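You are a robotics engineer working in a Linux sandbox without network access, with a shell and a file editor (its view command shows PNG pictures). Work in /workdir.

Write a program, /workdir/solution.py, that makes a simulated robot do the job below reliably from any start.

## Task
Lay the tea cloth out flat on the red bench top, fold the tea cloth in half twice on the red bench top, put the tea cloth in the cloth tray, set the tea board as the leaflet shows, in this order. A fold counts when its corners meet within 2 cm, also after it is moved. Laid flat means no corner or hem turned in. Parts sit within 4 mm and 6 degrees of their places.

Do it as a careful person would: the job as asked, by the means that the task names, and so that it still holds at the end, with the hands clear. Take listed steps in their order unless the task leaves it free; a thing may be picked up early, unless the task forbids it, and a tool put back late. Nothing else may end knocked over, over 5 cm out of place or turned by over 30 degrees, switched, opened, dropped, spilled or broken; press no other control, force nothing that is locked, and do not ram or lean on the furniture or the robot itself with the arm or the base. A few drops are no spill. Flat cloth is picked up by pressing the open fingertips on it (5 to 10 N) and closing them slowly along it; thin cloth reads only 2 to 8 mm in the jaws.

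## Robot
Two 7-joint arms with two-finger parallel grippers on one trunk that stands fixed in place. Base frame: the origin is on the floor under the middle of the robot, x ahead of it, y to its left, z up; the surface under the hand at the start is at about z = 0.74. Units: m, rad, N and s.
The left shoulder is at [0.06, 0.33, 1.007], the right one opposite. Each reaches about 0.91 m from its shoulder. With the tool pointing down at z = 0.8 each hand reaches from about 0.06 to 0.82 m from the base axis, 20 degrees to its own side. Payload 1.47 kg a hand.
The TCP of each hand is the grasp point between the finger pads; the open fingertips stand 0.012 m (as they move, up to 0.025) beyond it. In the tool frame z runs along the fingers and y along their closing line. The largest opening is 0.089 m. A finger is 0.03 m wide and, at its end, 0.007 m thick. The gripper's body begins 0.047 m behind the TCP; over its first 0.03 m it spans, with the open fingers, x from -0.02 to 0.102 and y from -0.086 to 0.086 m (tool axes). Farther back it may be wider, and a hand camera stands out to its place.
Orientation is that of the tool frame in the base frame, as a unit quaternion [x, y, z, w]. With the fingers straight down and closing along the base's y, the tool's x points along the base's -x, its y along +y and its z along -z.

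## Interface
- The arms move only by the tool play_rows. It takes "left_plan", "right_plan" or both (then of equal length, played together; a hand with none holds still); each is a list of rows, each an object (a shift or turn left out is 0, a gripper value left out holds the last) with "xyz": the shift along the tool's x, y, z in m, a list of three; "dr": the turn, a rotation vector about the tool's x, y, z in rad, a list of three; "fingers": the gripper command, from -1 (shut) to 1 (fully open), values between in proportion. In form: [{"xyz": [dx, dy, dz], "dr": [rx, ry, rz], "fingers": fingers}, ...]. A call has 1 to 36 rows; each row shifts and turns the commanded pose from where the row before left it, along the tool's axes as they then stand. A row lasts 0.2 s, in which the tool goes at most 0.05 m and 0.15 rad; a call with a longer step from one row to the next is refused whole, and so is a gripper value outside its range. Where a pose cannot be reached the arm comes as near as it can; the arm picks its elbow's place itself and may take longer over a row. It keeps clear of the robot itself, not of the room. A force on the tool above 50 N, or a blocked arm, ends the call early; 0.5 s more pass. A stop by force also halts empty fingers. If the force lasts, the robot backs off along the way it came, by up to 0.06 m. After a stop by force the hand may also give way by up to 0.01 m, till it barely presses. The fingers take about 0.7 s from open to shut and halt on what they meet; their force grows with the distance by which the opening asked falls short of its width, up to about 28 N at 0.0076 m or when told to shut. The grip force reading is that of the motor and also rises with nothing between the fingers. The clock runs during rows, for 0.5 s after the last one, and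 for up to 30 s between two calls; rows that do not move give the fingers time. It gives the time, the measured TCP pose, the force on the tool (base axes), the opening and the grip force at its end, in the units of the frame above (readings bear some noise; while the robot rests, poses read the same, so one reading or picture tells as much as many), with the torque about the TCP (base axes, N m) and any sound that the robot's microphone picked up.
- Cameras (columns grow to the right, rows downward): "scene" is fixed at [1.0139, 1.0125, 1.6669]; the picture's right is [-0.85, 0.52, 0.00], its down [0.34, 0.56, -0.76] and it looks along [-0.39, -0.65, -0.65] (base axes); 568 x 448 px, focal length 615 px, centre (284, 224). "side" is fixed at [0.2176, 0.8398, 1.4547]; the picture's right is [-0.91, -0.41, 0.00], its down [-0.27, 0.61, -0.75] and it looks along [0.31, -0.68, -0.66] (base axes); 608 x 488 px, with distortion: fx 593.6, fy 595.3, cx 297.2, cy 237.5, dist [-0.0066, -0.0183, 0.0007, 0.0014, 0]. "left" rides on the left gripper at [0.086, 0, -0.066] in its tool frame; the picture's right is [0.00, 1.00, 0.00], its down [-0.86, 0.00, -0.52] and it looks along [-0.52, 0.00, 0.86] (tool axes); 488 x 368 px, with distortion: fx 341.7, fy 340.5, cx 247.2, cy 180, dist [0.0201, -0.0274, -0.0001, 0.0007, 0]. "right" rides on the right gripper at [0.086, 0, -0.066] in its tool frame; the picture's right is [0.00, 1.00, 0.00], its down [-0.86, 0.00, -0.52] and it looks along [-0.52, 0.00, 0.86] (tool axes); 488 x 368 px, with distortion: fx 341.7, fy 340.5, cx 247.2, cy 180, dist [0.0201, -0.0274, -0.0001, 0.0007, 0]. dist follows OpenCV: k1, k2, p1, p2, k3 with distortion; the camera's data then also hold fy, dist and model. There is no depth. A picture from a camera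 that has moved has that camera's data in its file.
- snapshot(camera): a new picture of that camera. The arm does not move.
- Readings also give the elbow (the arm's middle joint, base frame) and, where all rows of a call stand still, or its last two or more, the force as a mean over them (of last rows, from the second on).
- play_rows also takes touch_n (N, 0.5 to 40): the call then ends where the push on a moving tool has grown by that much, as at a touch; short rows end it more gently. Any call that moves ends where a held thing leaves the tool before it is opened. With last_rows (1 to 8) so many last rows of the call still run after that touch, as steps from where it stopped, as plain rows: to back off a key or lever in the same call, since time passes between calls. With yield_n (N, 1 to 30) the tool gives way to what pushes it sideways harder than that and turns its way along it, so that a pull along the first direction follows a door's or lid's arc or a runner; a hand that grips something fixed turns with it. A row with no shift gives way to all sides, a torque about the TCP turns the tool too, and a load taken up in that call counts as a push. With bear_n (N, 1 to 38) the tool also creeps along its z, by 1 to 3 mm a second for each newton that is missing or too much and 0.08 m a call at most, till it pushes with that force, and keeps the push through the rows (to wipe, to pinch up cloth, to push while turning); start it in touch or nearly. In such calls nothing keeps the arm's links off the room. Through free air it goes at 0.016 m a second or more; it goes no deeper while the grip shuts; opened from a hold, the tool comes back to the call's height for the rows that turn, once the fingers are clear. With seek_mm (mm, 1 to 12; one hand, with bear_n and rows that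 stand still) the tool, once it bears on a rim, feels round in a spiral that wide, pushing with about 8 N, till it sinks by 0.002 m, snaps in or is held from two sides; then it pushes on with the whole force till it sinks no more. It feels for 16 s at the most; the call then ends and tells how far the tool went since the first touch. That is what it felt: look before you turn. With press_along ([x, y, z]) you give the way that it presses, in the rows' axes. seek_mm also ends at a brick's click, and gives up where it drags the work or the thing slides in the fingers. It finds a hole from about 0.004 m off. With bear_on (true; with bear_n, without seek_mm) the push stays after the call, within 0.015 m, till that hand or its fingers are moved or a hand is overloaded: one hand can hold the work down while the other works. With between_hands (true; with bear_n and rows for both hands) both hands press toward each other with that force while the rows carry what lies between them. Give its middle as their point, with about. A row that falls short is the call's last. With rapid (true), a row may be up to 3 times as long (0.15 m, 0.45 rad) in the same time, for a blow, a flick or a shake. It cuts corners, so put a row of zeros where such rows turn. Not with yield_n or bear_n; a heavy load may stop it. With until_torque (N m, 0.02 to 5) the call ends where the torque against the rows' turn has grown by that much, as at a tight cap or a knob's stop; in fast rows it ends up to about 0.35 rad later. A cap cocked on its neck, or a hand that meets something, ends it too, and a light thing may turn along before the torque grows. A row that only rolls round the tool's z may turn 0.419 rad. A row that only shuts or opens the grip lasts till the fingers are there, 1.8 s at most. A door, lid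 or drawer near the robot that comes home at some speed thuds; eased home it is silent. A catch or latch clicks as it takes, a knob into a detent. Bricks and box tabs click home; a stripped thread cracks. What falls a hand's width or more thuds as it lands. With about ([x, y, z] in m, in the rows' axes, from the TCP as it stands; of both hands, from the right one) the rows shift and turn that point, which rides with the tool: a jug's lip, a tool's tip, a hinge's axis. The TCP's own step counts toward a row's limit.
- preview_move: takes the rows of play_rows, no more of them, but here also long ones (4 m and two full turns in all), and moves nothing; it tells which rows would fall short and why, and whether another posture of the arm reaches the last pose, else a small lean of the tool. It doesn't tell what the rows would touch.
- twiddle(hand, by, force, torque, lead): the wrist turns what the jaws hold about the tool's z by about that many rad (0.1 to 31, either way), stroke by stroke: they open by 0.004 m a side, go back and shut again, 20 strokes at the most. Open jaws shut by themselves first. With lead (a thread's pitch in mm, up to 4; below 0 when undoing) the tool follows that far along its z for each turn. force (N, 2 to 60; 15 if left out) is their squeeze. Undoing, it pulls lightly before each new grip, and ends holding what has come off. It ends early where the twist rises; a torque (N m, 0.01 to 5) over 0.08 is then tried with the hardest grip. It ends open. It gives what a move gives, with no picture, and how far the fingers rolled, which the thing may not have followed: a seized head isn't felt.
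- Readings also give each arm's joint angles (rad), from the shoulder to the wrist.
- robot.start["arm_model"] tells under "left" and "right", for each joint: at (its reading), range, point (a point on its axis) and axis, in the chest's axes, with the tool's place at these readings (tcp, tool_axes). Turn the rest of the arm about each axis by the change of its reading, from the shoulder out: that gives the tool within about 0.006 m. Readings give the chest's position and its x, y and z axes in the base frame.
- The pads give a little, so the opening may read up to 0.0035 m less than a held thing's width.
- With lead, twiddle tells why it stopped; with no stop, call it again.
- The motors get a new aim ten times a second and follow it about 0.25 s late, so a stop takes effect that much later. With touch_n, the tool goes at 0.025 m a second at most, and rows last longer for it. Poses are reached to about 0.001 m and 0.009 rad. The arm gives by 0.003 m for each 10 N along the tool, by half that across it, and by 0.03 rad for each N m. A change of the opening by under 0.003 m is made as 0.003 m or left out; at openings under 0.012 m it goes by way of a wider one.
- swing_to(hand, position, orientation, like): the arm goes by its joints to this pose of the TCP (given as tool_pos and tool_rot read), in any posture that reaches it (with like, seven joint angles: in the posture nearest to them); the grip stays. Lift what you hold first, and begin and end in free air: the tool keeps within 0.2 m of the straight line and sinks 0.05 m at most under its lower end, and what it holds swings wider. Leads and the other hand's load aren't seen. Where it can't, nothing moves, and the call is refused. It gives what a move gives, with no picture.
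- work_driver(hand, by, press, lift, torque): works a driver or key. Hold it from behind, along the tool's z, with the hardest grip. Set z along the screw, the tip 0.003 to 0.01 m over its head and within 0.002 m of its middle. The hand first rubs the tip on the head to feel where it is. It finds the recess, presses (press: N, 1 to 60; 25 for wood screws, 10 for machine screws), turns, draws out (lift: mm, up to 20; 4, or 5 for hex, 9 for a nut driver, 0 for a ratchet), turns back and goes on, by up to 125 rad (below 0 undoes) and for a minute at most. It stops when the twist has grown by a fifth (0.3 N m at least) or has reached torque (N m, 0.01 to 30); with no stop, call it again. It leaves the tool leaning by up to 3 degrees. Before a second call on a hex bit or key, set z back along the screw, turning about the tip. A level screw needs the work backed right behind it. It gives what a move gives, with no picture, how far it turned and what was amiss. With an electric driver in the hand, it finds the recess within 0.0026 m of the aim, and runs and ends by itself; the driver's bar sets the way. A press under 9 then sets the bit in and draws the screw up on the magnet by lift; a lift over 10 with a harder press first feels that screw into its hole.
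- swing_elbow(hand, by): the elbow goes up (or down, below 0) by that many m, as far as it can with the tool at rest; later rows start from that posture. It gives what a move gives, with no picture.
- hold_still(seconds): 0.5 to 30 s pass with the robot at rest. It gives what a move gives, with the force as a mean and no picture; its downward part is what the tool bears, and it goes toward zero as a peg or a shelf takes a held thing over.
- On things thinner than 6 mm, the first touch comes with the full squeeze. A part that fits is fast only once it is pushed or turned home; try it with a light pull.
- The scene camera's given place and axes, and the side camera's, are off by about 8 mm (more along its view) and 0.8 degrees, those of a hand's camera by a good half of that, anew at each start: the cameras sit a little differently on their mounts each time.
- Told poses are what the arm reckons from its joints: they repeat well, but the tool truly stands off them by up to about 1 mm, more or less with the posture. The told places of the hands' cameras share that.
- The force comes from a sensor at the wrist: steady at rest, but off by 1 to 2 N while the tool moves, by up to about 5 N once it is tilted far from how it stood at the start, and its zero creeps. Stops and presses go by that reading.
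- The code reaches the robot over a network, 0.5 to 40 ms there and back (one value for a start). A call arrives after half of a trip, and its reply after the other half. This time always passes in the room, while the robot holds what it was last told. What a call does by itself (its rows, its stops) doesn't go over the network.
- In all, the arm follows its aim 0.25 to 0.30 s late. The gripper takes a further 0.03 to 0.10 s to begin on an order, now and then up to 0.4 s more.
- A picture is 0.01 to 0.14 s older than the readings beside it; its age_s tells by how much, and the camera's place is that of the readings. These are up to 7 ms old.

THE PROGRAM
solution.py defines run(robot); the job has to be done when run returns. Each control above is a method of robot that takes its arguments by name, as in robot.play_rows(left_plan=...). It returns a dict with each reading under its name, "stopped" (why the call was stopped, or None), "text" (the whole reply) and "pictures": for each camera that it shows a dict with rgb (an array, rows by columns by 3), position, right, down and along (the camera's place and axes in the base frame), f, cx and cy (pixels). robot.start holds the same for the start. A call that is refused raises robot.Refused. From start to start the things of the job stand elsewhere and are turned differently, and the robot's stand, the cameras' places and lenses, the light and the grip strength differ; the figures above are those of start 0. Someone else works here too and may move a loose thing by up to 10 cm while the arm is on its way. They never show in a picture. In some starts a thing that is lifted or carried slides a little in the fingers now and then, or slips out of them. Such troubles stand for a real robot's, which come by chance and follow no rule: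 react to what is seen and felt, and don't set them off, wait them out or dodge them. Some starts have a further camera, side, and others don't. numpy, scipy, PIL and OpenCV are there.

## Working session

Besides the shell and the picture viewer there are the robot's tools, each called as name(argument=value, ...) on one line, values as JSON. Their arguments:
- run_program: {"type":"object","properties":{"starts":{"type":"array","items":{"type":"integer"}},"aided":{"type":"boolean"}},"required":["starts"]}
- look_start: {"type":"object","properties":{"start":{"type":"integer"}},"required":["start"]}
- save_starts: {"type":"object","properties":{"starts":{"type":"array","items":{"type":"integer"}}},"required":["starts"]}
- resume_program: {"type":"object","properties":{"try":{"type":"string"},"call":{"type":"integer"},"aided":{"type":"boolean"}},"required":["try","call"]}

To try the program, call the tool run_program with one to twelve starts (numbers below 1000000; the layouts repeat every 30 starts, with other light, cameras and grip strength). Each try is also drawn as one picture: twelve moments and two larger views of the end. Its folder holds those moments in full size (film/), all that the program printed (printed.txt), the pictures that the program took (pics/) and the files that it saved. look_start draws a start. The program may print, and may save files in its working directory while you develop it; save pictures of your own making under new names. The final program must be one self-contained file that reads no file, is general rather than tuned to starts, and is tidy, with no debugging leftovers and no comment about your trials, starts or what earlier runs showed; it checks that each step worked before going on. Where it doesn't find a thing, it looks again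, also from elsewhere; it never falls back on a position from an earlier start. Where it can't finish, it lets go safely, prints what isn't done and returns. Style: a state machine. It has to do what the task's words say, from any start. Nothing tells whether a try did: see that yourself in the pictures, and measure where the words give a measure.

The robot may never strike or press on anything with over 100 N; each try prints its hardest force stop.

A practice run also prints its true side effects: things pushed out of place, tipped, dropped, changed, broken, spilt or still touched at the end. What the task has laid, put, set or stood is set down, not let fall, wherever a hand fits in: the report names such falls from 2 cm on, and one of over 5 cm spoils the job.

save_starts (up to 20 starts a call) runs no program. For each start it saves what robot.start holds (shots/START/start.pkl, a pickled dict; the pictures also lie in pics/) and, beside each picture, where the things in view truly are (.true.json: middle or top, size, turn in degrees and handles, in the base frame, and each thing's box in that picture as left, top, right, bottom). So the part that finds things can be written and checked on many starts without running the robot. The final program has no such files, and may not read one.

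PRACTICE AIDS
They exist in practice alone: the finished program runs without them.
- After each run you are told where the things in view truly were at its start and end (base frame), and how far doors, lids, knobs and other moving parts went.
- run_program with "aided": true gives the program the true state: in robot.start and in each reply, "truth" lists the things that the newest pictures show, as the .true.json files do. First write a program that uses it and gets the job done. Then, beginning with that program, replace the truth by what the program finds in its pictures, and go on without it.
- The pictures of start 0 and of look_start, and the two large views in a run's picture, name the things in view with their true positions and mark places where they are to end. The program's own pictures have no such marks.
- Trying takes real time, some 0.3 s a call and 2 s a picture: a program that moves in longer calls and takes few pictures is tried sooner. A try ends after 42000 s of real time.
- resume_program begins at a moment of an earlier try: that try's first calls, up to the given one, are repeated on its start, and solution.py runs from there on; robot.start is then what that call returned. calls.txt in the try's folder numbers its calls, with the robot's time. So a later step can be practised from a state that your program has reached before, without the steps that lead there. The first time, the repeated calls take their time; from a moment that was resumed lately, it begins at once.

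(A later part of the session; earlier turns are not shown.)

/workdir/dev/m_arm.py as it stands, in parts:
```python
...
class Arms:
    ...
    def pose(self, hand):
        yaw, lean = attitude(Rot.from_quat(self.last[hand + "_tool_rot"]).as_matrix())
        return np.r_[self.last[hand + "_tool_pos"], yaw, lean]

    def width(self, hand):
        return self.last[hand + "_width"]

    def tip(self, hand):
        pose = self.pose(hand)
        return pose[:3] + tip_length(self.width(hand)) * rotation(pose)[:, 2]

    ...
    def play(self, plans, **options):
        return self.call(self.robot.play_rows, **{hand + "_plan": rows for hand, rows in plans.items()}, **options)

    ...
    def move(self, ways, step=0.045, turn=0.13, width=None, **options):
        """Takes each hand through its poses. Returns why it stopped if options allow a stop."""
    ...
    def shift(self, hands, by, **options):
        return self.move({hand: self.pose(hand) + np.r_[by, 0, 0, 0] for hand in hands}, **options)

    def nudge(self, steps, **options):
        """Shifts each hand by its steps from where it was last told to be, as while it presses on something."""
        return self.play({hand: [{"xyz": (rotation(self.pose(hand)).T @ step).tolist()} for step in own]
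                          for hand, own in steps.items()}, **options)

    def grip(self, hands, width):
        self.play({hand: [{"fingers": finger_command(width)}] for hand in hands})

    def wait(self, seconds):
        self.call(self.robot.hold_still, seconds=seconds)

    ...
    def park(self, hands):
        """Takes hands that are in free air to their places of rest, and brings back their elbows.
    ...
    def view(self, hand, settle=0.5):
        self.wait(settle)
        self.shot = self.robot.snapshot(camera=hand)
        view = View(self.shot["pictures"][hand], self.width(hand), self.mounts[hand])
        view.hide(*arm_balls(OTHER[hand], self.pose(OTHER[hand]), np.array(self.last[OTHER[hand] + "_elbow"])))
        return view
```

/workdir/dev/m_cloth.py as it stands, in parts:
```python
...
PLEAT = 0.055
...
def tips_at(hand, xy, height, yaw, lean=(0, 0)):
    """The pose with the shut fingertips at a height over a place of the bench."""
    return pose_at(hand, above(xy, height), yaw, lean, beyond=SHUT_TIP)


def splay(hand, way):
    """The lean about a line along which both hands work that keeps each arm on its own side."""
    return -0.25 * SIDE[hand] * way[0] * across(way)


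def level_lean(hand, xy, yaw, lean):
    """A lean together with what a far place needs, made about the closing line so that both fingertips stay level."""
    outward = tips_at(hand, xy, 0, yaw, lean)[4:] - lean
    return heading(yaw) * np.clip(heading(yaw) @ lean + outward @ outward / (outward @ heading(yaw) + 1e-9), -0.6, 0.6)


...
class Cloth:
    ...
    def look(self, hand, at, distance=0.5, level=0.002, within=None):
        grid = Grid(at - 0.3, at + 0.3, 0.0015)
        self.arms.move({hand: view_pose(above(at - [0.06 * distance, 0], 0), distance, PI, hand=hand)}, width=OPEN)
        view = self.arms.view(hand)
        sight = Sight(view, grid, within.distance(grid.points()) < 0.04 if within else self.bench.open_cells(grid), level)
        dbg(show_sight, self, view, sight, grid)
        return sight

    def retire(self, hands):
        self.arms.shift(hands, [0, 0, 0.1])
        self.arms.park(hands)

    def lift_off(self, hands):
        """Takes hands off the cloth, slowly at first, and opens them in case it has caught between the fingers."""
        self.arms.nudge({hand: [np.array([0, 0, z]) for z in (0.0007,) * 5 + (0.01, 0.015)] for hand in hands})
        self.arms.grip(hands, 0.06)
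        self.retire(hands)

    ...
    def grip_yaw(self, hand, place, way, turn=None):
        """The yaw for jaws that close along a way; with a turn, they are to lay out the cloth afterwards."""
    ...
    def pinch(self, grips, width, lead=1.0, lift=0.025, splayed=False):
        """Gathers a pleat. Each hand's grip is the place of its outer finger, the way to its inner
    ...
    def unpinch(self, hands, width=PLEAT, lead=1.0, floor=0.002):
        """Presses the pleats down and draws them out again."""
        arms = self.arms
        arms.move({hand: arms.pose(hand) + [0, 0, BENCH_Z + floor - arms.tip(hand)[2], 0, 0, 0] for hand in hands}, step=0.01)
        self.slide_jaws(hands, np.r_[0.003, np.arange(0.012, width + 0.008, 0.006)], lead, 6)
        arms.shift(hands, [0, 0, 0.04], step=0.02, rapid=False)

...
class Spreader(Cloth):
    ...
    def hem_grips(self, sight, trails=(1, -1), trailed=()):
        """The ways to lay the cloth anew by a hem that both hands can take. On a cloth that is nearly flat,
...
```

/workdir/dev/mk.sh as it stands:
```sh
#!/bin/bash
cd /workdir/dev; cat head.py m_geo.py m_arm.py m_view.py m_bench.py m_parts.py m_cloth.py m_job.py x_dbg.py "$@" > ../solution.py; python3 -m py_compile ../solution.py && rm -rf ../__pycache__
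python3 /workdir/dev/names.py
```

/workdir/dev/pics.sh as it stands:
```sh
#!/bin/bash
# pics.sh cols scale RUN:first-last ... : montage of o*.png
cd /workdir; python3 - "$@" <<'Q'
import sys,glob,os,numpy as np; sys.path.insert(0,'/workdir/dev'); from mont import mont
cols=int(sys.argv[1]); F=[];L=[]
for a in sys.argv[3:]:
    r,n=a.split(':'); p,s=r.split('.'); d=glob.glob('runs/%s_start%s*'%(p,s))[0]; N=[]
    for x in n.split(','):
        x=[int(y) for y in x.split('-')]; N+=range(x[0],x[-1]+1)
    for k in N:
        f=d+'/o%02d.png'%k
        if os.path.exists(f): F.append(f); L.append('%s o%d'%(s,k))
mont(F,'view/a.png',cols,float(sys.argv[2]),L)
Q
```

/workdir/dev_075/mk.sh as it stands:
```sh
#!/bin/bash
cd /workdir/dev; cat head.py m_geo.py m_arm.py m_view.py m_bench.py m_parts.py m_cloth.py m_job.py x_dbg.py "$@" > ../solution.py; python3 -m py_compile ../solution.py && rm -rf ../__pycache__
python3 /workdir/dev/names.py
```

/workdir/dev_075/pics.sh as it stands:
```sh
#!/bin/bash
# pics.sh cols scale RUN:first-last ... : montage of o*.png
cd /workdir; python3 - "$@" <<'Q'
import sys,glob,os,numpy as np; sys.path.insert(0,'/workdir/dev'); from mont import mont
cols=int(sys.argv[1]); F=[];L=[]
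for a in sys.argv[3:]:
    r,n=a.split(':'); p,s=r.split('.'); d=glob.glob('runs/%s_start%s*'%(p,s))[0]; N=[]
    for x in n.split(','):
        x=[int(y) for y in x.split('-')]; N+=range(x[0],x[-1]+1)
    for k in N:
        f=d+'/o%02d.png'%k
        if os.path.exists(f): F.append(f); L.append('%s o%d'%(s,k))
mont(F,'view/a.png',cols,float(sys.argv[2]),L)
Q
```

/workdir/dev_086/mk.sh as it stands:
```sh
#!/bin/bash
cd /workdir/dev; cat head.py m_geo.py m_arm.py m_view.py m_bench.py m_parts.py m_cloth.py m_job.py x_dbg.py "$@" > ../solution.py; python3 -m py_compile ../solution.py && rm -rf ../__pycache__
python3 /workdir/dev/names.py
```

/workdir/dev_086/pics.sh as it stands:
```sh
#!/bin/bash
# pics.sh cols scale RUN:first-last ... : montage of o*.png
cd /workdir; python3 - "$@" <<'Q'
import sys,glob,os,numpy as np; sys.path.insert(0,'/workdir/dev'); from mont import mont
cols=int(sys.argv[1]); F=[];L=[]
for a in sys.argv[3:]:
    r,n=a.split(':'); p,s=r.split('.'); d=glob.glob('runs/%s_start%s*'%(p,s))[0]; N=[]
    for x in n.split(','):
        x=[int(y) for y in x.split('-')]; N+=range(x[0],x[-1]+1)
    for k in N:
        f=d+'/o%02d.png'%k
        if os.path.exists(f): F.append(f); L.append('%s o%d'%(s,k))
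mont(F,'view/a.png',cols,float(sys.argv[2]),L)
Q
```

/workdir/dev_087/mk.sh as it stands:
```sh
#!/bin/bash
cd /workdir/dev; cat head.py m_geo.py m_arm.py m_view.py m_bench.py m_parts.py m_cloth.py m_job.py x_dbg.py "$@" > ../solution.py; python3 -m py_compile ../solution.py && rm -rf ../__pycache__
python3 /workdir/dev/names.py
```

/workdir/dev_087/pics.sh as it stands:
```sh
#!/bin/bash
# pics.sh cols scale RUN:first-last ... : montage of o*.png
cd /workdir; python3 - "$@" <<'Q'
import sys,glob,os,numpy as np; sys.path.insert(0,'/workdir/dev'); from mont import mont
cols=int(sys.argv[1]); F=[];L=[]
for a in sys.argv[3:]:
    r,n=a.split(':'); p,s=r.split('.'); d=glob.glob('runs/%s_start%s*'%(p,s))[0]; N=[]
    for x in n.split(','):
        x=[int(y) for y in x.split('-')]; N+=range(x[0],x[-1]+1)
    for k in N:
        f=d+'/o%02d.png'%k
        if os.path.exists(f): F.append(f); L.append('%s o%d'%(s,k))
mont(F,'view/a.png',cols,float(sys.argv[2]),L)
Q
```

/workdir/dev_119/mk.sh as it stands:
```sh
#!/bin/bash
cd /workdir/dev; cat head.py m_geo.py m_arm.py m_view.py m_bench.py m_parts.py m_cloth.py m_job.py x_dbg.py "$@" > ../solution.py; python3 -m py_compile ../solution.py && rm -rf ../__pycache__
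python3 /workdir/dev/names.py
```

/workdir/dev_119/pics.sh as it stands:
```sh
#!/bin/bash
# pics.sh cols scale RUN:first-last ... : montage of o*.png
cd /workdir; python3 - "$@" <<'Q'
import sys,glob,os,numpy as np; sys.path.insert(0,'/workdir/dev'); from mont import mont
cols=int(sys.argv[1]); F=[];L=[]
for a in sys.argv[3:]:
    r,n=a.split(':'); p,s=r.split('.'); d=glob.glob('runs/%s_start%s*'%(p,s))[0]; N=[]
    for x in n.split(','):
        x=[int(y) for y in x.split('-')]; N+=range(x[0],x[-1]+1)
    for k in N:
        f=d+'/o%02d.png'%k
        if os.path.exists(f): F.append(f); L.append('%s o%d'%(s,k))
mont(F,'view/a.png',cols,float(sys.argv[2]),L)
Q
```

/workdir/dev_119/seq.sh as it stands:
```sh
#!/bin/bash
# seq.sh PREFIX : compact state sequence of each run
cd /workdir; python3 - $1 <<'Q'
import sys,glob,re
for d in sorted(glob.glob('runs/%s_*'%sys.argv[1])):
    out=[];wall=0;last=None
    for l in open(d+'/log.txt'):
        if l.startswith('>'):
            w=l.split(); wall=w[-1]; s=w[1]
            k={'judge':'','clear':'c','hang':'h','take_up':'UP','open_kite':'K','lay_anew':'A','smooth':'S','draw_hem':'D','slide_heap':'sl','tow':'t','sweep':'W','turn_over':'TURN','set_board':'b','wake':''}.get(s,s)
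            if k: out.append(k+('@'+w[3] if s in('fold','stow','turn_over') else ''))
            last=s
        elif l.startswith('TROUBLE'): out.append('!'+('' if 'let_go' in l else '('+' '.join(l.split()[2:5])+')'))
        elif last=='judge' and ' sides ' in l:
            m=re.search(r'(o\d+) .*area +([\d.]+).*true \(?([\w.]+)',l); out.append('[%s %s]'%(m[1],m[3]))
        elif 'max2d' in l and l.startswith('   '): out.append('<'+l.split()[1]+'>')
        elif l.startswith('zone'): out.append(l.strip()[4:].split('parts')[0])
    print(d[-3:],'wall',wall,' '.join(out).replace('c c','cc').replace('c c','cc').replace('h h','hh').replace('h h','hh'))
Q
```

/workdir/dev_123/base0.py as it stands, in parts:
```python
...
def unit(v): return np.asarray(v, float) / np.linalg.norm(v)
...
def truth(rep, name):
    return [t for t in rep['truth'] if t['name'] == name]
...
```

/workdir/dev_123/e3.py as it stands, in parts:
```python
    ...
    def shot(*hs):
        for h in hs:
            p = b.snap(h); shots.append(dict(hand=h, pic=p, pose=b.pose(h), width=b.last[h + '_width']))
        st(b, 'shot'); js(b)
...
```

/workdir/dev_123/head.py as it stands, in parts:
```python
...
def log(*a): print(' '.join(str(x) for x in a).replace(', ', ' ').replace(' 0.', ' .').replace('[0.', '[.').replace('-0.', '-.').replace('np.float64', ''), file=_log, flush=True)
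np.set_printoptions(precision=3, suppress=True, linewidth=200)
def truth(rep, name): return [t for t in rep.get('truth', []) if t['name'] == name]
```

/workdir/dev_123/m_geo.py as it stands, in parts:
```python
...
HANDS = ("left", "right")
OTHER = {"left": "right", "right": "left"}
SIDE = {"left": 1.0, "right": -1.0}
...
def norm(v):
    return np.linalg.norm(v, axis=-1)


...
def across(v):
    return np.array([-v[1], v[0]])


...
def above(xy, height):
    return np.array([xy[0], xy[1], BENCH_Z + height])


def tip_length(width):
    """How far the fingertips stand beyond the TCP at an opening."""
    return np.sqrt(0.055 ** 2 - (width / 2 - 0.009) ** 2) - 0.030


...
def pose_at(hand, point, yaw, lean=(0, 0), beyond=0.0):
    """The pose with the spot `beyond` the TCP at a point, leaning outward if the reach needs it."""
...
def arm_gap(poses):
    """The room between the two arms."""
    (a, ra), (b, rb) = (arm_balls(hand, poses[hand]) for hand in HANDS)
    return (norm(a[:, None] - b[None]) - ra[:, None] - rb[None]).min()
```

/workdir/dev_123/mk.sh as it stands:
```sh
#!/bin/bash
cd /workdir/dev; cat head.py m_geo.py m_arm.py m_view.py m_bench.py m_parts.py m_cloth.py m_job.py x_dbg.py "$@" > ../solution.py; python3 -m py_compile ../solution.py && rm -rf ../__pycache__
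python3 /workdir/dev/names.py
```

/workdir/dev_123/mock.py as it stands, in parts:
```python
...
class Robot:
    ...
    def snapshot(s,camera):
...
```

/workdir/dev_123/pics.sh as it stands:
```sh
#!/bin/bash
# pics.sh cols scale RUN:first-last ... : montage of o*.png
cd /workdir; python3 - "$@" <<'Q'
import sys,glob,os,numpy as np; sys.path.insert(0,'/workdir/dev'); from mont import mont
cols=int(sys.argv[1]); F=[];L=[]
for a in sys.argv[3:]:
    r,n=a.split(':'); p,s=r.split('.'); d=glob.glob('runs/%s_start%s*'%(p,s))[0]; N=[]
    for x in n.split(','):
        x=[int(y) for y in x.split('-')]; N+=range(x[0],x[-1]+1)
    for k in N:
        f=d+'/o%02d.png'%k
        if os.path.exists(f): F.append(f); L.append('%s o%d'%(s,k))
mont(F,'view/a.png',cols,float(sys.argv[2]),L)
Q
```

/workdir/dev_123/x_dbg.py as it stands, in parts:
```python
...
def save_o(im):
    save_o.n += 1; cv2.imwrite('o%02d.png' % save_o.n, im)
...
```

View /workdir/view/a.png

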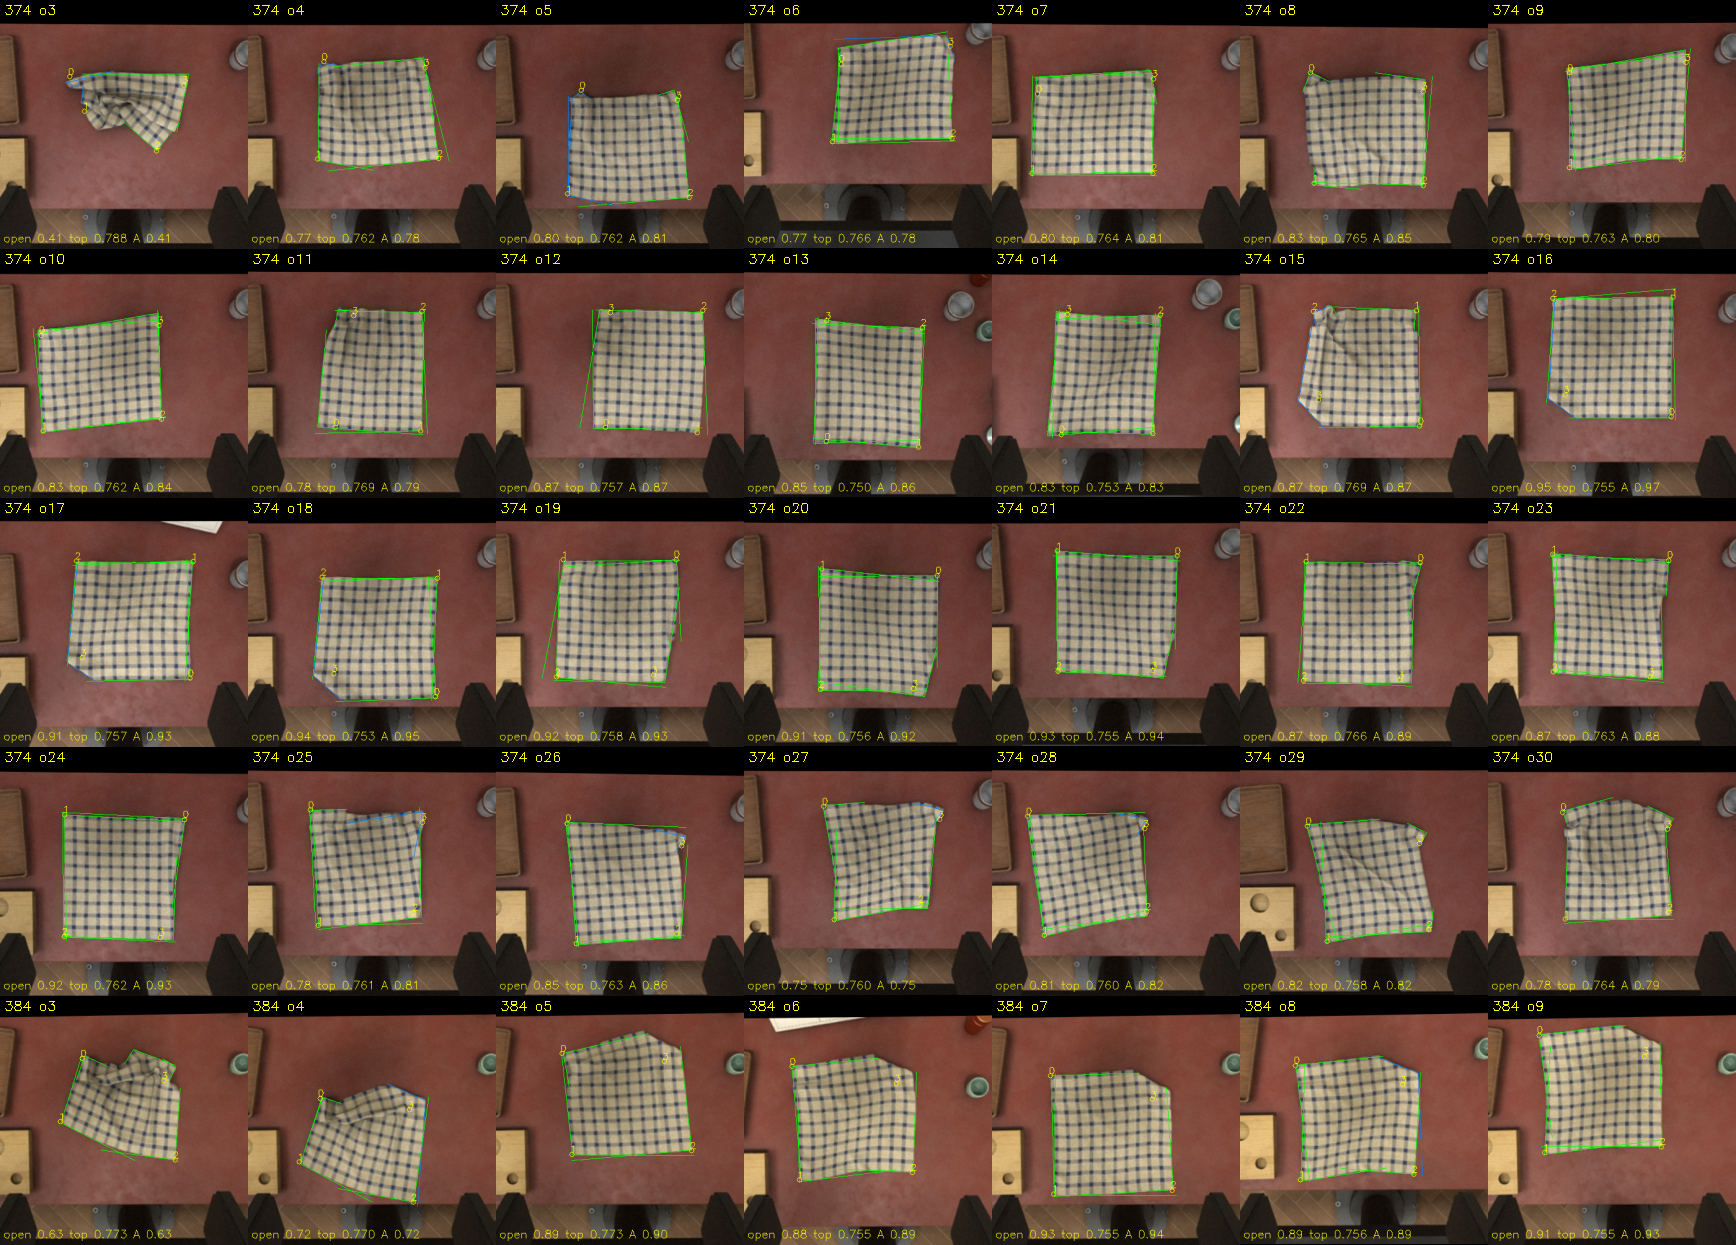

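```bash
cd /workdir; grep -l 'rapid=True' dev*/*.py runs/*/solution.py 2>/dev/null | head; for s in 374 384; do grep -a '^>' runs/124_start$s/log.txt | awk '{printf "%s@%s ", $2, $4}' | cut -c1-700; echo; done
```

```text
wake@0 clear@60 survey@73 clear@112 clear@128 clear@144 clear@163 clear@179 clear@195 clear@213 judge@215 slide_heap@219 judge@227 draw_hem@231 judge@242 lay_anew@246 judge@262 tow@266 judge@274 smooth@278 judge@298 tow@302 judge@311 lay_anew@315 judge@331 smooth@335 judge@357 tow@361 judge@369 lay_anew@373 judge@390 tow@394 judge@402 smooth@406 judge@426 smooth@430 judge@450 lay_anew@454 judge@470 smooth@475 judge@495 smooth@499 judge@519 tow@523 judge@531 lay_anew@535 judge@551 smooth@555 judge@577 smooth@582 judge@604 lay_anew@608 judge@624 smooth@628 judge@650 smooth@654 judge@675 lay_anew@679 judge@695 smooth@699 judge@719 smooth@723 judge@743 tow@747 judge@755 smooth@759 judge@779 lay_

wake@0 clear@60 clear@76 clear@92 clear@109 clear@126 judge@127 draw_hem@131 judge@143 lay_anew@147 judge@164 tow@168 judge@176 tow@180 judge@188 smooth@192 judge@212 tow@216 judge@224 smooth@228 judge@250 tow@254 judge@262 lay_anew@267 judge@283 smooth@287 judge@309 smooth@313 judge@335 slide_heap@339 judge@347 lay_anew@351 judge@367 tow@371 judge@379 tow@383 judge@392 smooth@396 judge@420 lay_anew@424 judge@440 smooth@444 judge@468 tow@472 judge@480 smooth@485 judge@507 lay_anew@511 judge@527 smooth@531 judge@551 smooth@555 judge@577 fold@581 stow@633 judge_tray@650 survey@657 set_board@696 set_board@716 set_board@737 set_board@758 set_board@779 set_board@799 set_board@820 set_board@840 se
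```

```bash
cd /workdir/dev; cat e44.py; grep -n 'job.tries = Counter' x_dbg.py | cut -c150-400; cat > e45.py <<'E'
STOP_AT, RESUME, CAP, CORNER_SHOTS, RESUMED_STOP = (), {}, 600, False, ()
def hang_state(a, tag):
    a.wait(1.0); a.shot = a.robot.snapshot(camera='scene'); t = truth(a.shot, 'tea cloth')[0]; C = np.array(t['own_corners'])
    log(tag, 'drop', np.round(1000 * (a.tip('left')[2] - C[:, 2])), 'x', np.round(1000 * (C[:, 0] - a.tip('left')[0])), a.width('left'), a.width('right'), a.last['time'])
    p = a.shot['pictures']['scene']; d = C.mean(0) - p['position']; u = int(p['cx'] + p['f'] * (d @ p['right']) / (d @ p['along'])); v = int(p['cy'] + p['f'] * (d @ p['down']) / (d @ p['along']))
    save_o(cv2.resize(np.ascontiguousarray(p['rgb'][max(v - 100, 0):v + 100, max(u - 100, 0):u + 100, ::-1]), (400, 400), interpolation=cv2.INTER_CUBIC))
def on_resume(job):
    a, sp, z = job.arms, job.spreader, job.bench.zone
    s = sp.look('left', job.cloth_at, 0.53); a.park(['left'])
    lay = min(sp.hem_grips(s, [1]), key=lambda l: abs(l.bearing))
    sp.pinch(lay.grips, PLEAT, splayed=True)
    span = norm(a.tip('left') - a.tip('right')) - 0.005
    a.move({h: [tips_at(h, a.tip(h), 0.08, a.pose(h)[3]), tips_at(h, z + [0, SIDE[h] * span / 2], 0.34, a.pose(h)[3], [0, -0.2 * SIDE[h]])] for h in HANDS}, step=0.035)
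    hang_state(a, 'hung')
    for pattern in ([.03, -.06, .06, -.06, .06, -.06, .03], [.05, -.1, .1, -.1, .1, -.1, .05], [.07, -.07, -.07, .07, .07, -.07, -.07, .07], [.07, -.14, .14, -.14, .14, -.14, .07]):
        t0 = a.last['time']; r = a.nudge({h: [np.array([x, 0, 0]) for x in pattern] for h in HANDS}, rapid=True)
        log(r, a.last['time'] - t0); hang_state(a, str(pattern[:3]))
    raise SystemExit
E
./mk.sh e45.py
```

```text
STOP_AT, RESUME, CAP, CORNER_SHOTS, RESUMED_STOP, STOP_DONE = (), {'fold': 'judge'}, 750, False, (), 3
Counter(); job.bench.seated = job.bench.seated or {}; job.bench.__dict__.setdefault('track', job.bench.tow_track(job.bench.fold + [-0.129, 0.074], 0, 1))
```

resume_program(try="124_start374", call=311, aided=true)

```text
start 374: the program ran to its end; ended at 608 s after 26 calls; force stops 0; side effects: tc cloth is still touched; picture: runs/125_start374/film.png
truly, at the start (base frame, m): tea cloth middle [0.569, 0.057, 0.759], its own corners [[0.524, 0.139, 0.746], [0.523, 0.045, 0.741], [0.541, -0.043, 0.741], [0.64, 0.071, 0.742]], 22% lying open; red bench top top [0.675, 0.08, 0.74], turned -90.0 degrees; tray top [0.577, 0.357, 0.745], turned -85.0 degrees; tea board middle [0.371, 0.356, 0.751], turned -89.0 degrees; brewing pot middle [0.425, -0.395, 0.771], turned 86.0 degrees; leaf caddy middle [0.507, -0.144, 0.772], turned 62.0 degrees; tasting cup middle [0.363, -0.001, 0.759], turned 176.0 degrees; tasting cup middle [0.504, -0.27, 0.759], turned -63.0 degrees; tasting cup middle [0.403, -0.206, 0.759], turned -165.0 degrees; tasting cup middle [0.58, -0.346, 0.759], turned -46.0 degrees; tea strainer middle [0.677, -0.164, 0.762], turned 114.0 degrees; pot lid middle [0.378, -0.302, 0.755],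 turned 66.0 degrees; cloth tray middle [0.577, 0.357, 0.749], turned -85.0 degrees; leaflet middle [0.883, -0.037, 0.873], turned -102.0 degrees
truly, at the end (base frame, m): tea cloth middle [0.504, 0.0, 0.968], its own corners [[0.472, 0.142, 0.848], [0.47, 0.082, 1.066], [0.466, -0.076, 1.067], [0.494, -0.138, 0.839]], 20% lying open; red bench top top [0.675, 0.08, 0.74], turned -90.0 degrees; tray top [0.577, 0.357, 0.745], turned -85.0 degrees; tea board middle [0.371, 0.356, 0.751], turned -89.0 degrees; brewing pot middle [0.425, -0.395, 0.771], turned 86.0 degrees; leaf caddy middle [0.716, -0.339, 0.772], turned 38.0 degrees; tasting cup middle [0.36, 0.56, 0.759], turned -100.0 degrees; tasting cup middle [0.517, -0.439, 0.759], turned -86.0 degrees; tasting cup middle [0.359, -0.478, 0.759], turned 152.0 degrees; tasting cup middle [0.58, -0.346, 0.759], turned -46.0 degrees; tea strainer middle [0.636, -0.278, 0.762], turned -15.0 degrees; pot lid middle [0.336, -0.38, 0.755], turned 50.0 degrees
```

```bash
cd /workdir; cat runs/125_*/log.txt | cut -c1-200; dev/pics.sh 6 0.7 125.374:1-6
```

```text
clock 02:18:59
restored /workdir/runs/124_start374/state562.7.pkl 562.7
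  o1 sides [236 295 248 288] area .815 cuts [ 4  3  6 -1] dent 4 true (0.8 array([283 193 293 228]) array([338 373]))
hems [((-9.7) .0 1) ((3.6) 1.5 1) ((3.8) -1.6 1)]
   held | l [.372 .138 .763] w0.0036 | r [ .374 -.024  .762] w0.0108 
hung drop [234.  14.  16. 239.] x [ 10.  -9. -13.  -2.] .0036 .0108 591.6
None 2.7999999999999545
[.03 -.06 .06] drop [233.  14.  15. 240.] x [  6.  -9. -14.  -.] .0036 .0108 596.0
None 2.0
[.05 -.1 .1] drop [234.  15.  16. 244.] x [  1. -10. -14.  18.] .0036 .0108 599.5
None 2.2999999999999545
[.07 -.07 -.07] drop [232.  15.  16. 242.] x [-15. -10. -14.  -6.] .0036 .0108 603.3
None 3.2000000000000455
[.07 -.14 .14] drop [232.  14.  13. 241.] x [ -7.  -9. -13.  14.] .0036 .0108 608.1
```

View /workdir/view/a.png

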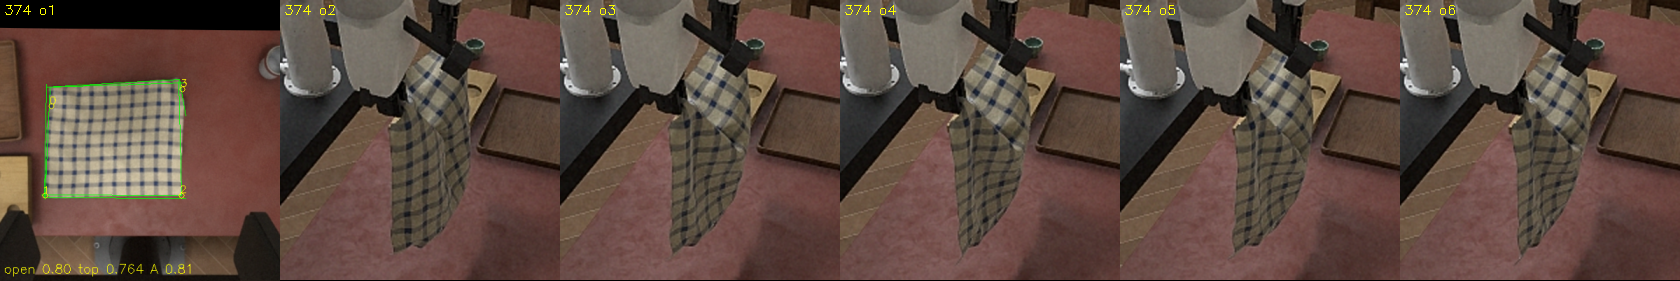

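```bash
cd /workdir/dev; cat > e46.py <<'E'
STOP_AT, RESUME, CAP, CORNER_SHOTS, RESUMED_STOP = (), {}, 600, False, ()
def ft(a, tag): log('  ', tag, *[f"| {h[0]} {a.tip(h)} F{np.array(a.last[h + '_ft_force'])}" for h in HANDS], (a.last['stopped'] or '')[:30])
def strip(job, rider, at, pull, run, rw, rf=1.5, pf=10):
    a, sp = job.arms, job.spreader; puller = OTHER[rider]; way = unit(pull - at)
    places = {rider: at, puller: pull}
    yaws = {rider: sp.grip_yaw(rider, at, across(way) if rw > 0.02 else way), puller: sp.grip_yaw(puller, pull, way)}
    P = {h: [pose_at(h, above(places[h], z), yaws[h], level_lean(h, places[h], yaws[h], splay(h, way)), tip_length(rw if h == rider else 0.014)) for z in (0.12, 0.035)] for h in HANDS}
    log('gap', arm_gap({h: P[h][1] for h in HANDS}), yaws)
    a.grip([rider], rw); a.grip([puller], 0.014)
    a.move(P)
    for h in HANDS: a.shift([h], [0, 0, -0.043], step=0.005, touch_n=2)
    ft(a, 'touch')
    a.play({rider: [{}] * 6}, bear_n=rf, bear_on=True); ft(a, 'rider')
    n = int(run / 0.01)
    a.nudge({puller: [np.zeros(3)] * 2 + [np.r_[way * run / n, 0]] * n}, bear_n=pf); ft(a, 'pulled'); log(a.last['text'][:300])
    sp.lift_off(HANDS)
    s = sp.look('left', job.bench.zone, 0.53); a.park(['left']); return s
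def on_resume(job):
    a, sp, z = job.arms, job.spreader, job.bench.zone
    s = sp.look('left', job.cloth_at, 0.53); a.park(['left'])
    far, near = s.middles[np.argsort(s.middles[:, 0])[[-1, 0]]]; way = unit(near - far)
    s = strip(job, 'left', far + 0.045 * way, near - 0.04 * way, 0.11, 0.07)
    raise SystemExit
E
./mk.sh e46.py
```

```text
(no output)
```

resume_program(try="124_start374", call=311, aided=true)

```text
start 374: the program ran to its end; ended at 615 s after 23 calls; force stops 0; side effects: none; picture: runs/126_start374/film.png
truly, at the start (base frame, m): tea cloth middle [0.569, 0.057, 0.759], its own corners [[0.524, 0.139, 0.746], [0.523, 0.045, 0.741], [0.541, -0.043, 0.741], [0.64, 0.071, 0.742]], 22% lying open; red bench top top [0.675, 0.08, 0.74], turned -90.0 degrees; tray top [0.577, 0.357, 0.745], turned -85.0 degrees; tea board middle [0.371, 0.356, 0.751], turned -89.0 degrees; brewing pot middle [0.425, -0.395, 0.771], turned 86.0 degrees; leaf caddy middle [0.507, -0.144, 0.772], turned 62.0 degrees; tasting cup middle [0.363, -0.001, 0.759], turned 176.0 degrees; tasting cup middle [0.504, -0.27, 0.759], turned -63.0 degrees; tasting cup middle [0.403, -0.206, 0.759], turned -165.0 degrees; tasting cup middle [0.58, -0.346, 0.759], turned -46.0 degrees; tea strainer middle [0.677, -0.164, 0.762], turned 114.0 degrees; pot lid middle [0.378, -0.302, 0.755], turned 66.0 degrees; cloth tray middle [0.577, 0.357, 0.749], turned -85.0 degrees; leaflet middle [0.883, -0.037, 0.873], turned -102.0 degrees
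truly, at the end (base frame, m): tea cloth middle [0.478, 0.05, 0.744], its own corners [[0.532, 0.185, 0.741], [0.338, 0.179, 0.741], [0.332, -0.075, 0.741], [0.567, -0.09, 0.741]], 75% lying open; red bench top top [0.675, 0.08, 0.74], turned -90.0 degrees; tray top [0.577, 0.357, 0.745], turned -85.0 degrees; tea board middle [0.371, 0.356, 0.751], turned -89.0 degrees; brewing pot middle [0.425, -0.395, 0.771], turned 86.0 degrees; leaf caddy middle [0.716, -0.339, 0.772], turned 38.0 degrees; tasting cup middle [0.36, 0.56, 0.759], turned -100.0 degrees; tasting cup middle [0.517, -0.439, 0.759], turned -86.0 degrees; tasting cup middle [0.359, -0.478, 0.759], turned 152.0 degrees; tasting cup middle [0.58, -0.346, 0.759], turned -46.0 degrees; tea strainer middle [0.636, -0.278, 0.762], turned -15.0 degrees; pot lid middle [0.336, -0.38, 0.755], turned 50.0 degrees; cloth tray middle [0.577, 0.357, 0.749], turned -85.0 degrees
```

```bash
cd /workdir; cat runs/126_*/log.txt | cut -c1-200 | head -30; dev/pics.sh 6 0.8 126.374:1-6
```

```text
clock 02:37:16
restored /workdir/runs/124_start374/state562.7.pkl 562.7
  o1 sides [236 295 248 287] area .814 cuts [ 4  2  6 -1] dent 4 true (0.8 array([283 193 293 228]) array([338 373]))
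gap .01391793534037053 {'left': -3.1833365924241352 'right': 1.5290523879605549}
   touch | l [.557 .051 .743] F[ .2 -.4  1.2] | r [.399 .057 .745] F[-.6 -.1  .9] stopped in row 8 (right hand):
   rider | l [.557 .051 .743] F[-.1 -.3  1.3] | r [.399 .057 .745] F[-.5 -.1  .7] 
   pulled | l [.557 .05  .745] F[ .  -.7  .5] | r [.292 .066 .743] F[-.2 -1.9 12.4] 
time: 592.1
left_tool_pos: [.5566 .0504 .7637]
left_tool_rot: [1.0 -.02 .0 .0]
left_ft_force: [.0 -.7 .5]
left_still pressing with: 1.5
left_torque: [.1 .0 -.02]
left_width: .0699
left_grasp_force: .1
left_joint angles: [.353 .618 .178 1.813 -.155 .726 .574]
left_e
straighten right [ .389 -.098  .613] [.29  .058 .889]
  o2 sides [268 245 289 228] area .759 cuts [ 3 10  2  5] dent 20 true (0.75 array([277 194 254 235]) array([328 353]))
```

View /workdir/view/a.png

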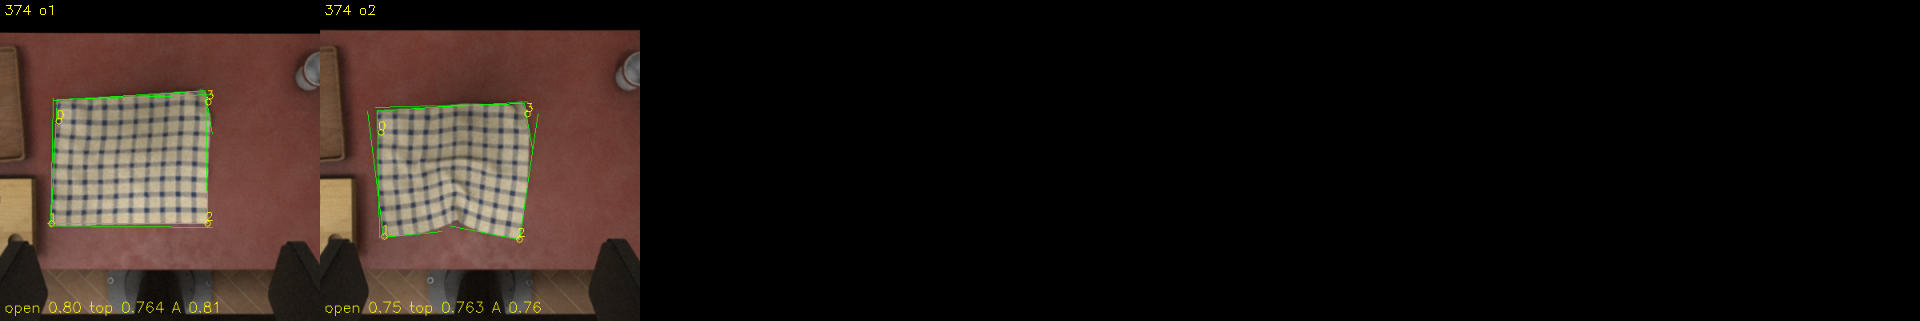

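```bash
cd /workdir/dev; cat > e46.py <<'E'
STOP_AT, RESUME, CAP, CORNER_SHOTS, RESUMED_STOP = (), {}, 600, False, ()
def ft(a, tag): log('  ', tag, *[f"| {h[0]} {a.tip(h)} w{a.width(h)} F{np.array(a.last[h + '_ft_force'])}" for h in HANDS], (a.last['stopped'] or '')[:30])
def strip(job, rider, at, pull, run, rw, rf=1.5):
    a, sp = job.arms, job.spreader; puller = OTHER[rider]; way = unit(pull - at)
    yaws = {rider: sp.grip_yaw(rider, at, across(way) if rw > 0.02 else way), puller: sp.grip_yaw(puller, pull, way)}
    sp.pinch({puller: (pull + 0.022 * way, -way, yaws[puller])}, 0.04, 0, 0.02, True)
    a.move({rider: [pose_at(rider, above(at, z), yaws[rider], level_lean(rider, at, yaws[rider], splay(rider, way)), tip_length(rw)) for z in (0.12, 0.035)]}, width=rw)
    a.shift([rider], [0, 0, -0.043], step=0.005, touch_n=2)
    a.play({rider: [{}] * 6}, bear_n=rf, bear_on=True); ft(a, 'rider')
    for _ in range(5):
        a.nudge({puller: [np.r_[way * run / 15, 0]] * 3}); ft(a, 'pulled')
        save_o(cv2.resize(a.view(rider, 0.5).rgb[:, 60:428, ::-1], (400, 400)))
    sp.lift_off([rider])
    sp.unpinch([puller], 0.04, 0); sp.retire([puller])
    s = sp.look('left', job.bench.zone, 0.53); a.park(['left']); return s
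def on_resume(job):
    a, sp, z = job.arms, job.spreader, job.bench.zone
    s = sp.look('left', job.cloth_at, 0.53); a.park(['left'])
    far, near = s.middles[np.argsort(s.middles[:, 0])[[-1, 0]]]; way = unit(near - far)
    s = strip(job, 'left', far + 0.065 * way, near - 0.045 * way, 0.11, 0.07)
    raise SystemExit
E
./mk.sh e46.py
```

```text
(no output)
```

resume_program(try="124_start374", call=311, aided=true)

```text
start 374: the program ran to its end; ended at 636 s after 42 calls; force stops 0; side effects: none; picture: runs/127_start374/film.png
truly, at the start (base frame, m): tea cloth middle [0.569, 0.057, 0.759], its own corners [[0.524, 0.139, 0.746], [0.523, 0.045, 0.741], [0.541, -0.043, 0.741], [0.64, 0.071, 0.742]], 22% lying open; red bench top top [0.675, 0.08, 0.74], turned -90.0 degrees; tray top [0.577, 0.357, 0.745], turned -85.0 degrees; tea board middle [0.371, 0.356, 0.751], turned -89.0 degrees; brewing pot middle [0.425, -0.395, 0.771], turned 86.0 degrees; leaf caddy middle [0.507, -0.144, 0.772], turned 62.0 degrees; tasting cup middle [0.363, -0.001, 0.759], turned 176.0 degrees; tasting cup middle [0.504, -0.27, 0.759], turned -63.0 degrees; tasting cup middle [0.403, -0.206, 0.759], turned -165.0 degrees; tasting cup middle [0.58, -0.346, 0.759], turned -46.0 degrees; tea strainer middle [0.677, -0.164, 0.762], turned 114.0 degrees; pot lid middle [0.378, -0.302, 0.755], turned 66.0 degrees; cloth tray middle [0.577, 0.357, 0.749], turned -85.0 degrees; leaflet middle [0.883, -0.037, 0.873], turned -102.0 degrees
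truly, at the end (base frame, m): tea cloth middle [0.389, 0.058, 0.743], its own corners [[0.456, 0.19, 0.741], [0.266, 0.209, 0.74], [0.265, -0.083, 0.714], [0.48, -0.067, 0.741]], 78% lying open; red bench top top [0.675, 0.08, 0.74], turned -90.0 degrees; tray top [0.577, 0.357, 0.745], turned -85.0 degrees; tea board middle [0.371, 0.356, 0.751], turned -89.0 degrees; brewing pot middle [0.425, -0.395, 0.771], turned 86.0 degrees; leaf caddy middle [0.716, -0.339, 0.772], turned 38.0 degrees; tasting cup middle [0.36, 0.56, 0.759], turned -100.0 degrees; tasting cup middle [0.517, -0.439, 0.759], turned -86.0 degrees; tasting cup middle [0.359, -0.478, 0.759], turned 152.0 degrees; tasting cup middle [0.58, -0.346, 0.759], turned -46.0 degrees; tea strainer middle [0.636, -0.278, 0.762], turned -15.0 degrees; pot lid middle [0.336, -0.38, 0.755], turned 50.0 degrees; cloth tray middle [0.577, 0.357, 0.749], turned -85.0 degrees
```

```bash
cd /workdir; cat runs/127_*/log.txt | cut -c1-200 | head -30; dev/pics.sh 7 0.68 127.374:1-7
```

```text
clock 02:39:04
restored /workdir/runs/124_start374/state562.7.pkl 562.7
  o1 sides [236 295 248 287] area .814 cuts [5 2 6 0] dent 4 true (0.8 array([283 193 293 228]) array([338 373]))
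   held | r [.406 .059 .758] w0.0021 
   rider | l [.537 .052 .742] w0.0699 F[-.1 -.5  1.5] | r [.406 .059 .758] w0.0021 F[-.3  .   .3] 
   pulled | l [.536 .052 .742] w0.0699 F[-1.8 -.6  2.4] | r [.386 .06  .759] w0.0021 F[2.1 .1 .1] 
   pulled | l [.532 .051 .742] w0.0705 F[-8.4 -.4  3.8] | r [.369 .06  .76 ] w0.0021 F[ 8.3  .4 -.5] 
   pulled | l [.536 .053 .743] w0.0699 F[-.7 -.4  1.1] | r [.34  .062 .758] w0.0021 F[ .2 -.1  .4] 
   pulled | l [.536 .053 .743] w0.0699 F[-.2 -.4  .2] | r [.319 .062 .758] w0.0021 F[-.3  .   .3] 
   pulled | l [.536 .052 .741] w0.0699 F[-.3 -.4  .1] | r [.296 .063 .758] w0.0021 F[-.2 -.1  .2] 
straighten right [ .391 -.117  .588] [.296 .057 .903]
  o7 sides [209 287 218 273] area .691 cuts [9 1 4 1] dent 9 true (0.78 array([258 191 293 217]) array([334 349]))
```

View /workdir/view/a.png

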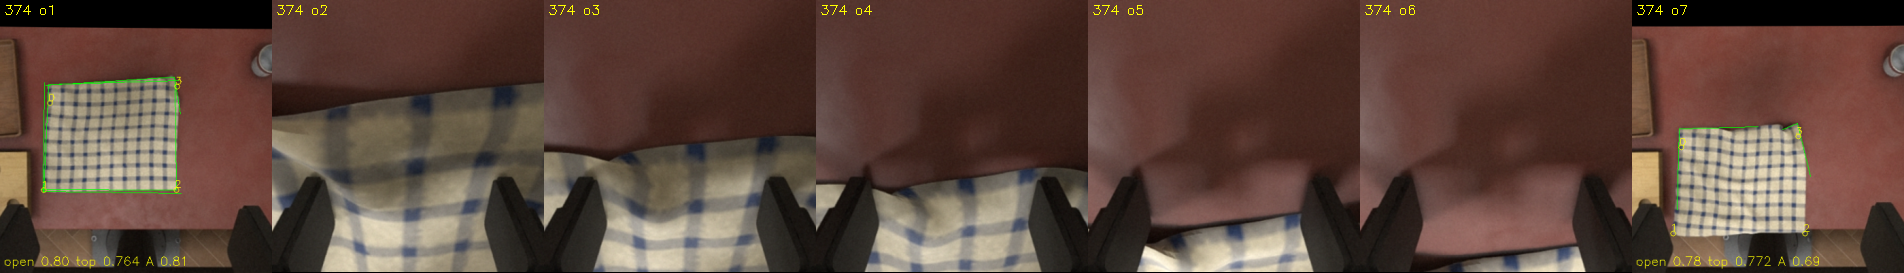

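```bash
cd /workdir; dev/seq.sh 123 | sed 's/\[o\([0-9]*\) 0\?\([.0-9]*\)\]/\1:\2/g; s/ b b.*/ b../; s/wall.* 1:/1:/' | grep -e '^349' -e '^36[15]' -e '^371' | cut -c1-260; for d in runs/123_* runs/124_*; do echo -n "${d: -3} $(grep -a -m1 '^pairs' $d/log.txt | cut -c9-24 | tr -d "[]'") | "; done; dev/pics.sh 9 0.53 124.374:2-4 124.378:1-3 124.384:1-3 124.390:2-4 124.393:2-4 123.347:2-4 123.348:1-3 123.352:2-4 123.361:2-4 123.365:2-4 123.371:2-4 124.397:2-4 124.385:2-4 124.386:2-4 124.387:2-4
```

```text
349 1:.3 sl 2:.3 sl 3:.3 D 4:.3 D 5:.3 D 6:.3 UP 7:.28 sl 8:.28 D 9:.32 D 10:.42 D 11:.6 A 12:.84 S 13:.91 S 14:.89 A 15:.85 t 16:.96 S 17:.94 S 18:1.0 fold@467 <16> stow@518 <16> judge_tray <13> survey b..
361 1:.24 sl 2:.28 D 3:.42 A 4:.75 t 5:.87 S 6:.94 S 7:.9 t 8:.91 A 9:.96 S 10:.95 S 11:1.0 fold@366 <15> stow@416 <15> judge_tray <11> survey b..
365 1:.3 sl 2:.33 D 3:.45 A 4:.65 t 5:.67 A 6:.7 t 7:.75 t 8:.72 A 9:.85 S 10:.92 S 11:.93 t 12:.94 A 13:.9 S 14:.93 S 15:.94 A 16:.92 S 17:.95 S 18:.99 S 19:.99 fold@591 <14> stow@641 <14> judge_tray <13> survey b !(pot does not) survey b..
371 1:.23 sl 2:.27 D 3:.45 D 4:.56 A 5:.8 S 6:.81 t 7:.91 S 8:.97 S 9:.94 t 10:.93 A 11:.95 S 12:.98 fold@400 <10> stow@463 <10> judge_tray <10> survey b..
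346 2/23 3/14 | 347 2/21 3/13 | 348 2/19 3/9  | 349 1/22 2/33 | 350 2/21 3/18 | 351 2/20 3/21 | 352 2/21 3/5  | 353 2/18 3/22 | 361 2/20 3/11 | 365 2/21 3/12 | 367 3/77 0/23 | 371 0/35 2/20 | 374 3/11 0/33 | 377 2/22 3/13 | 378 2/20 3/10 | 384 3/28 0/38 | 385 2/18 3/22 | 386 2/21 3/16 | 387 2/21 3/19 | 388 2/18 3/23 | 389 2/20 3/21 | 390 2/21 3/10 | 393 2/21 3/12 | 397 2/21 3/11 | 
```

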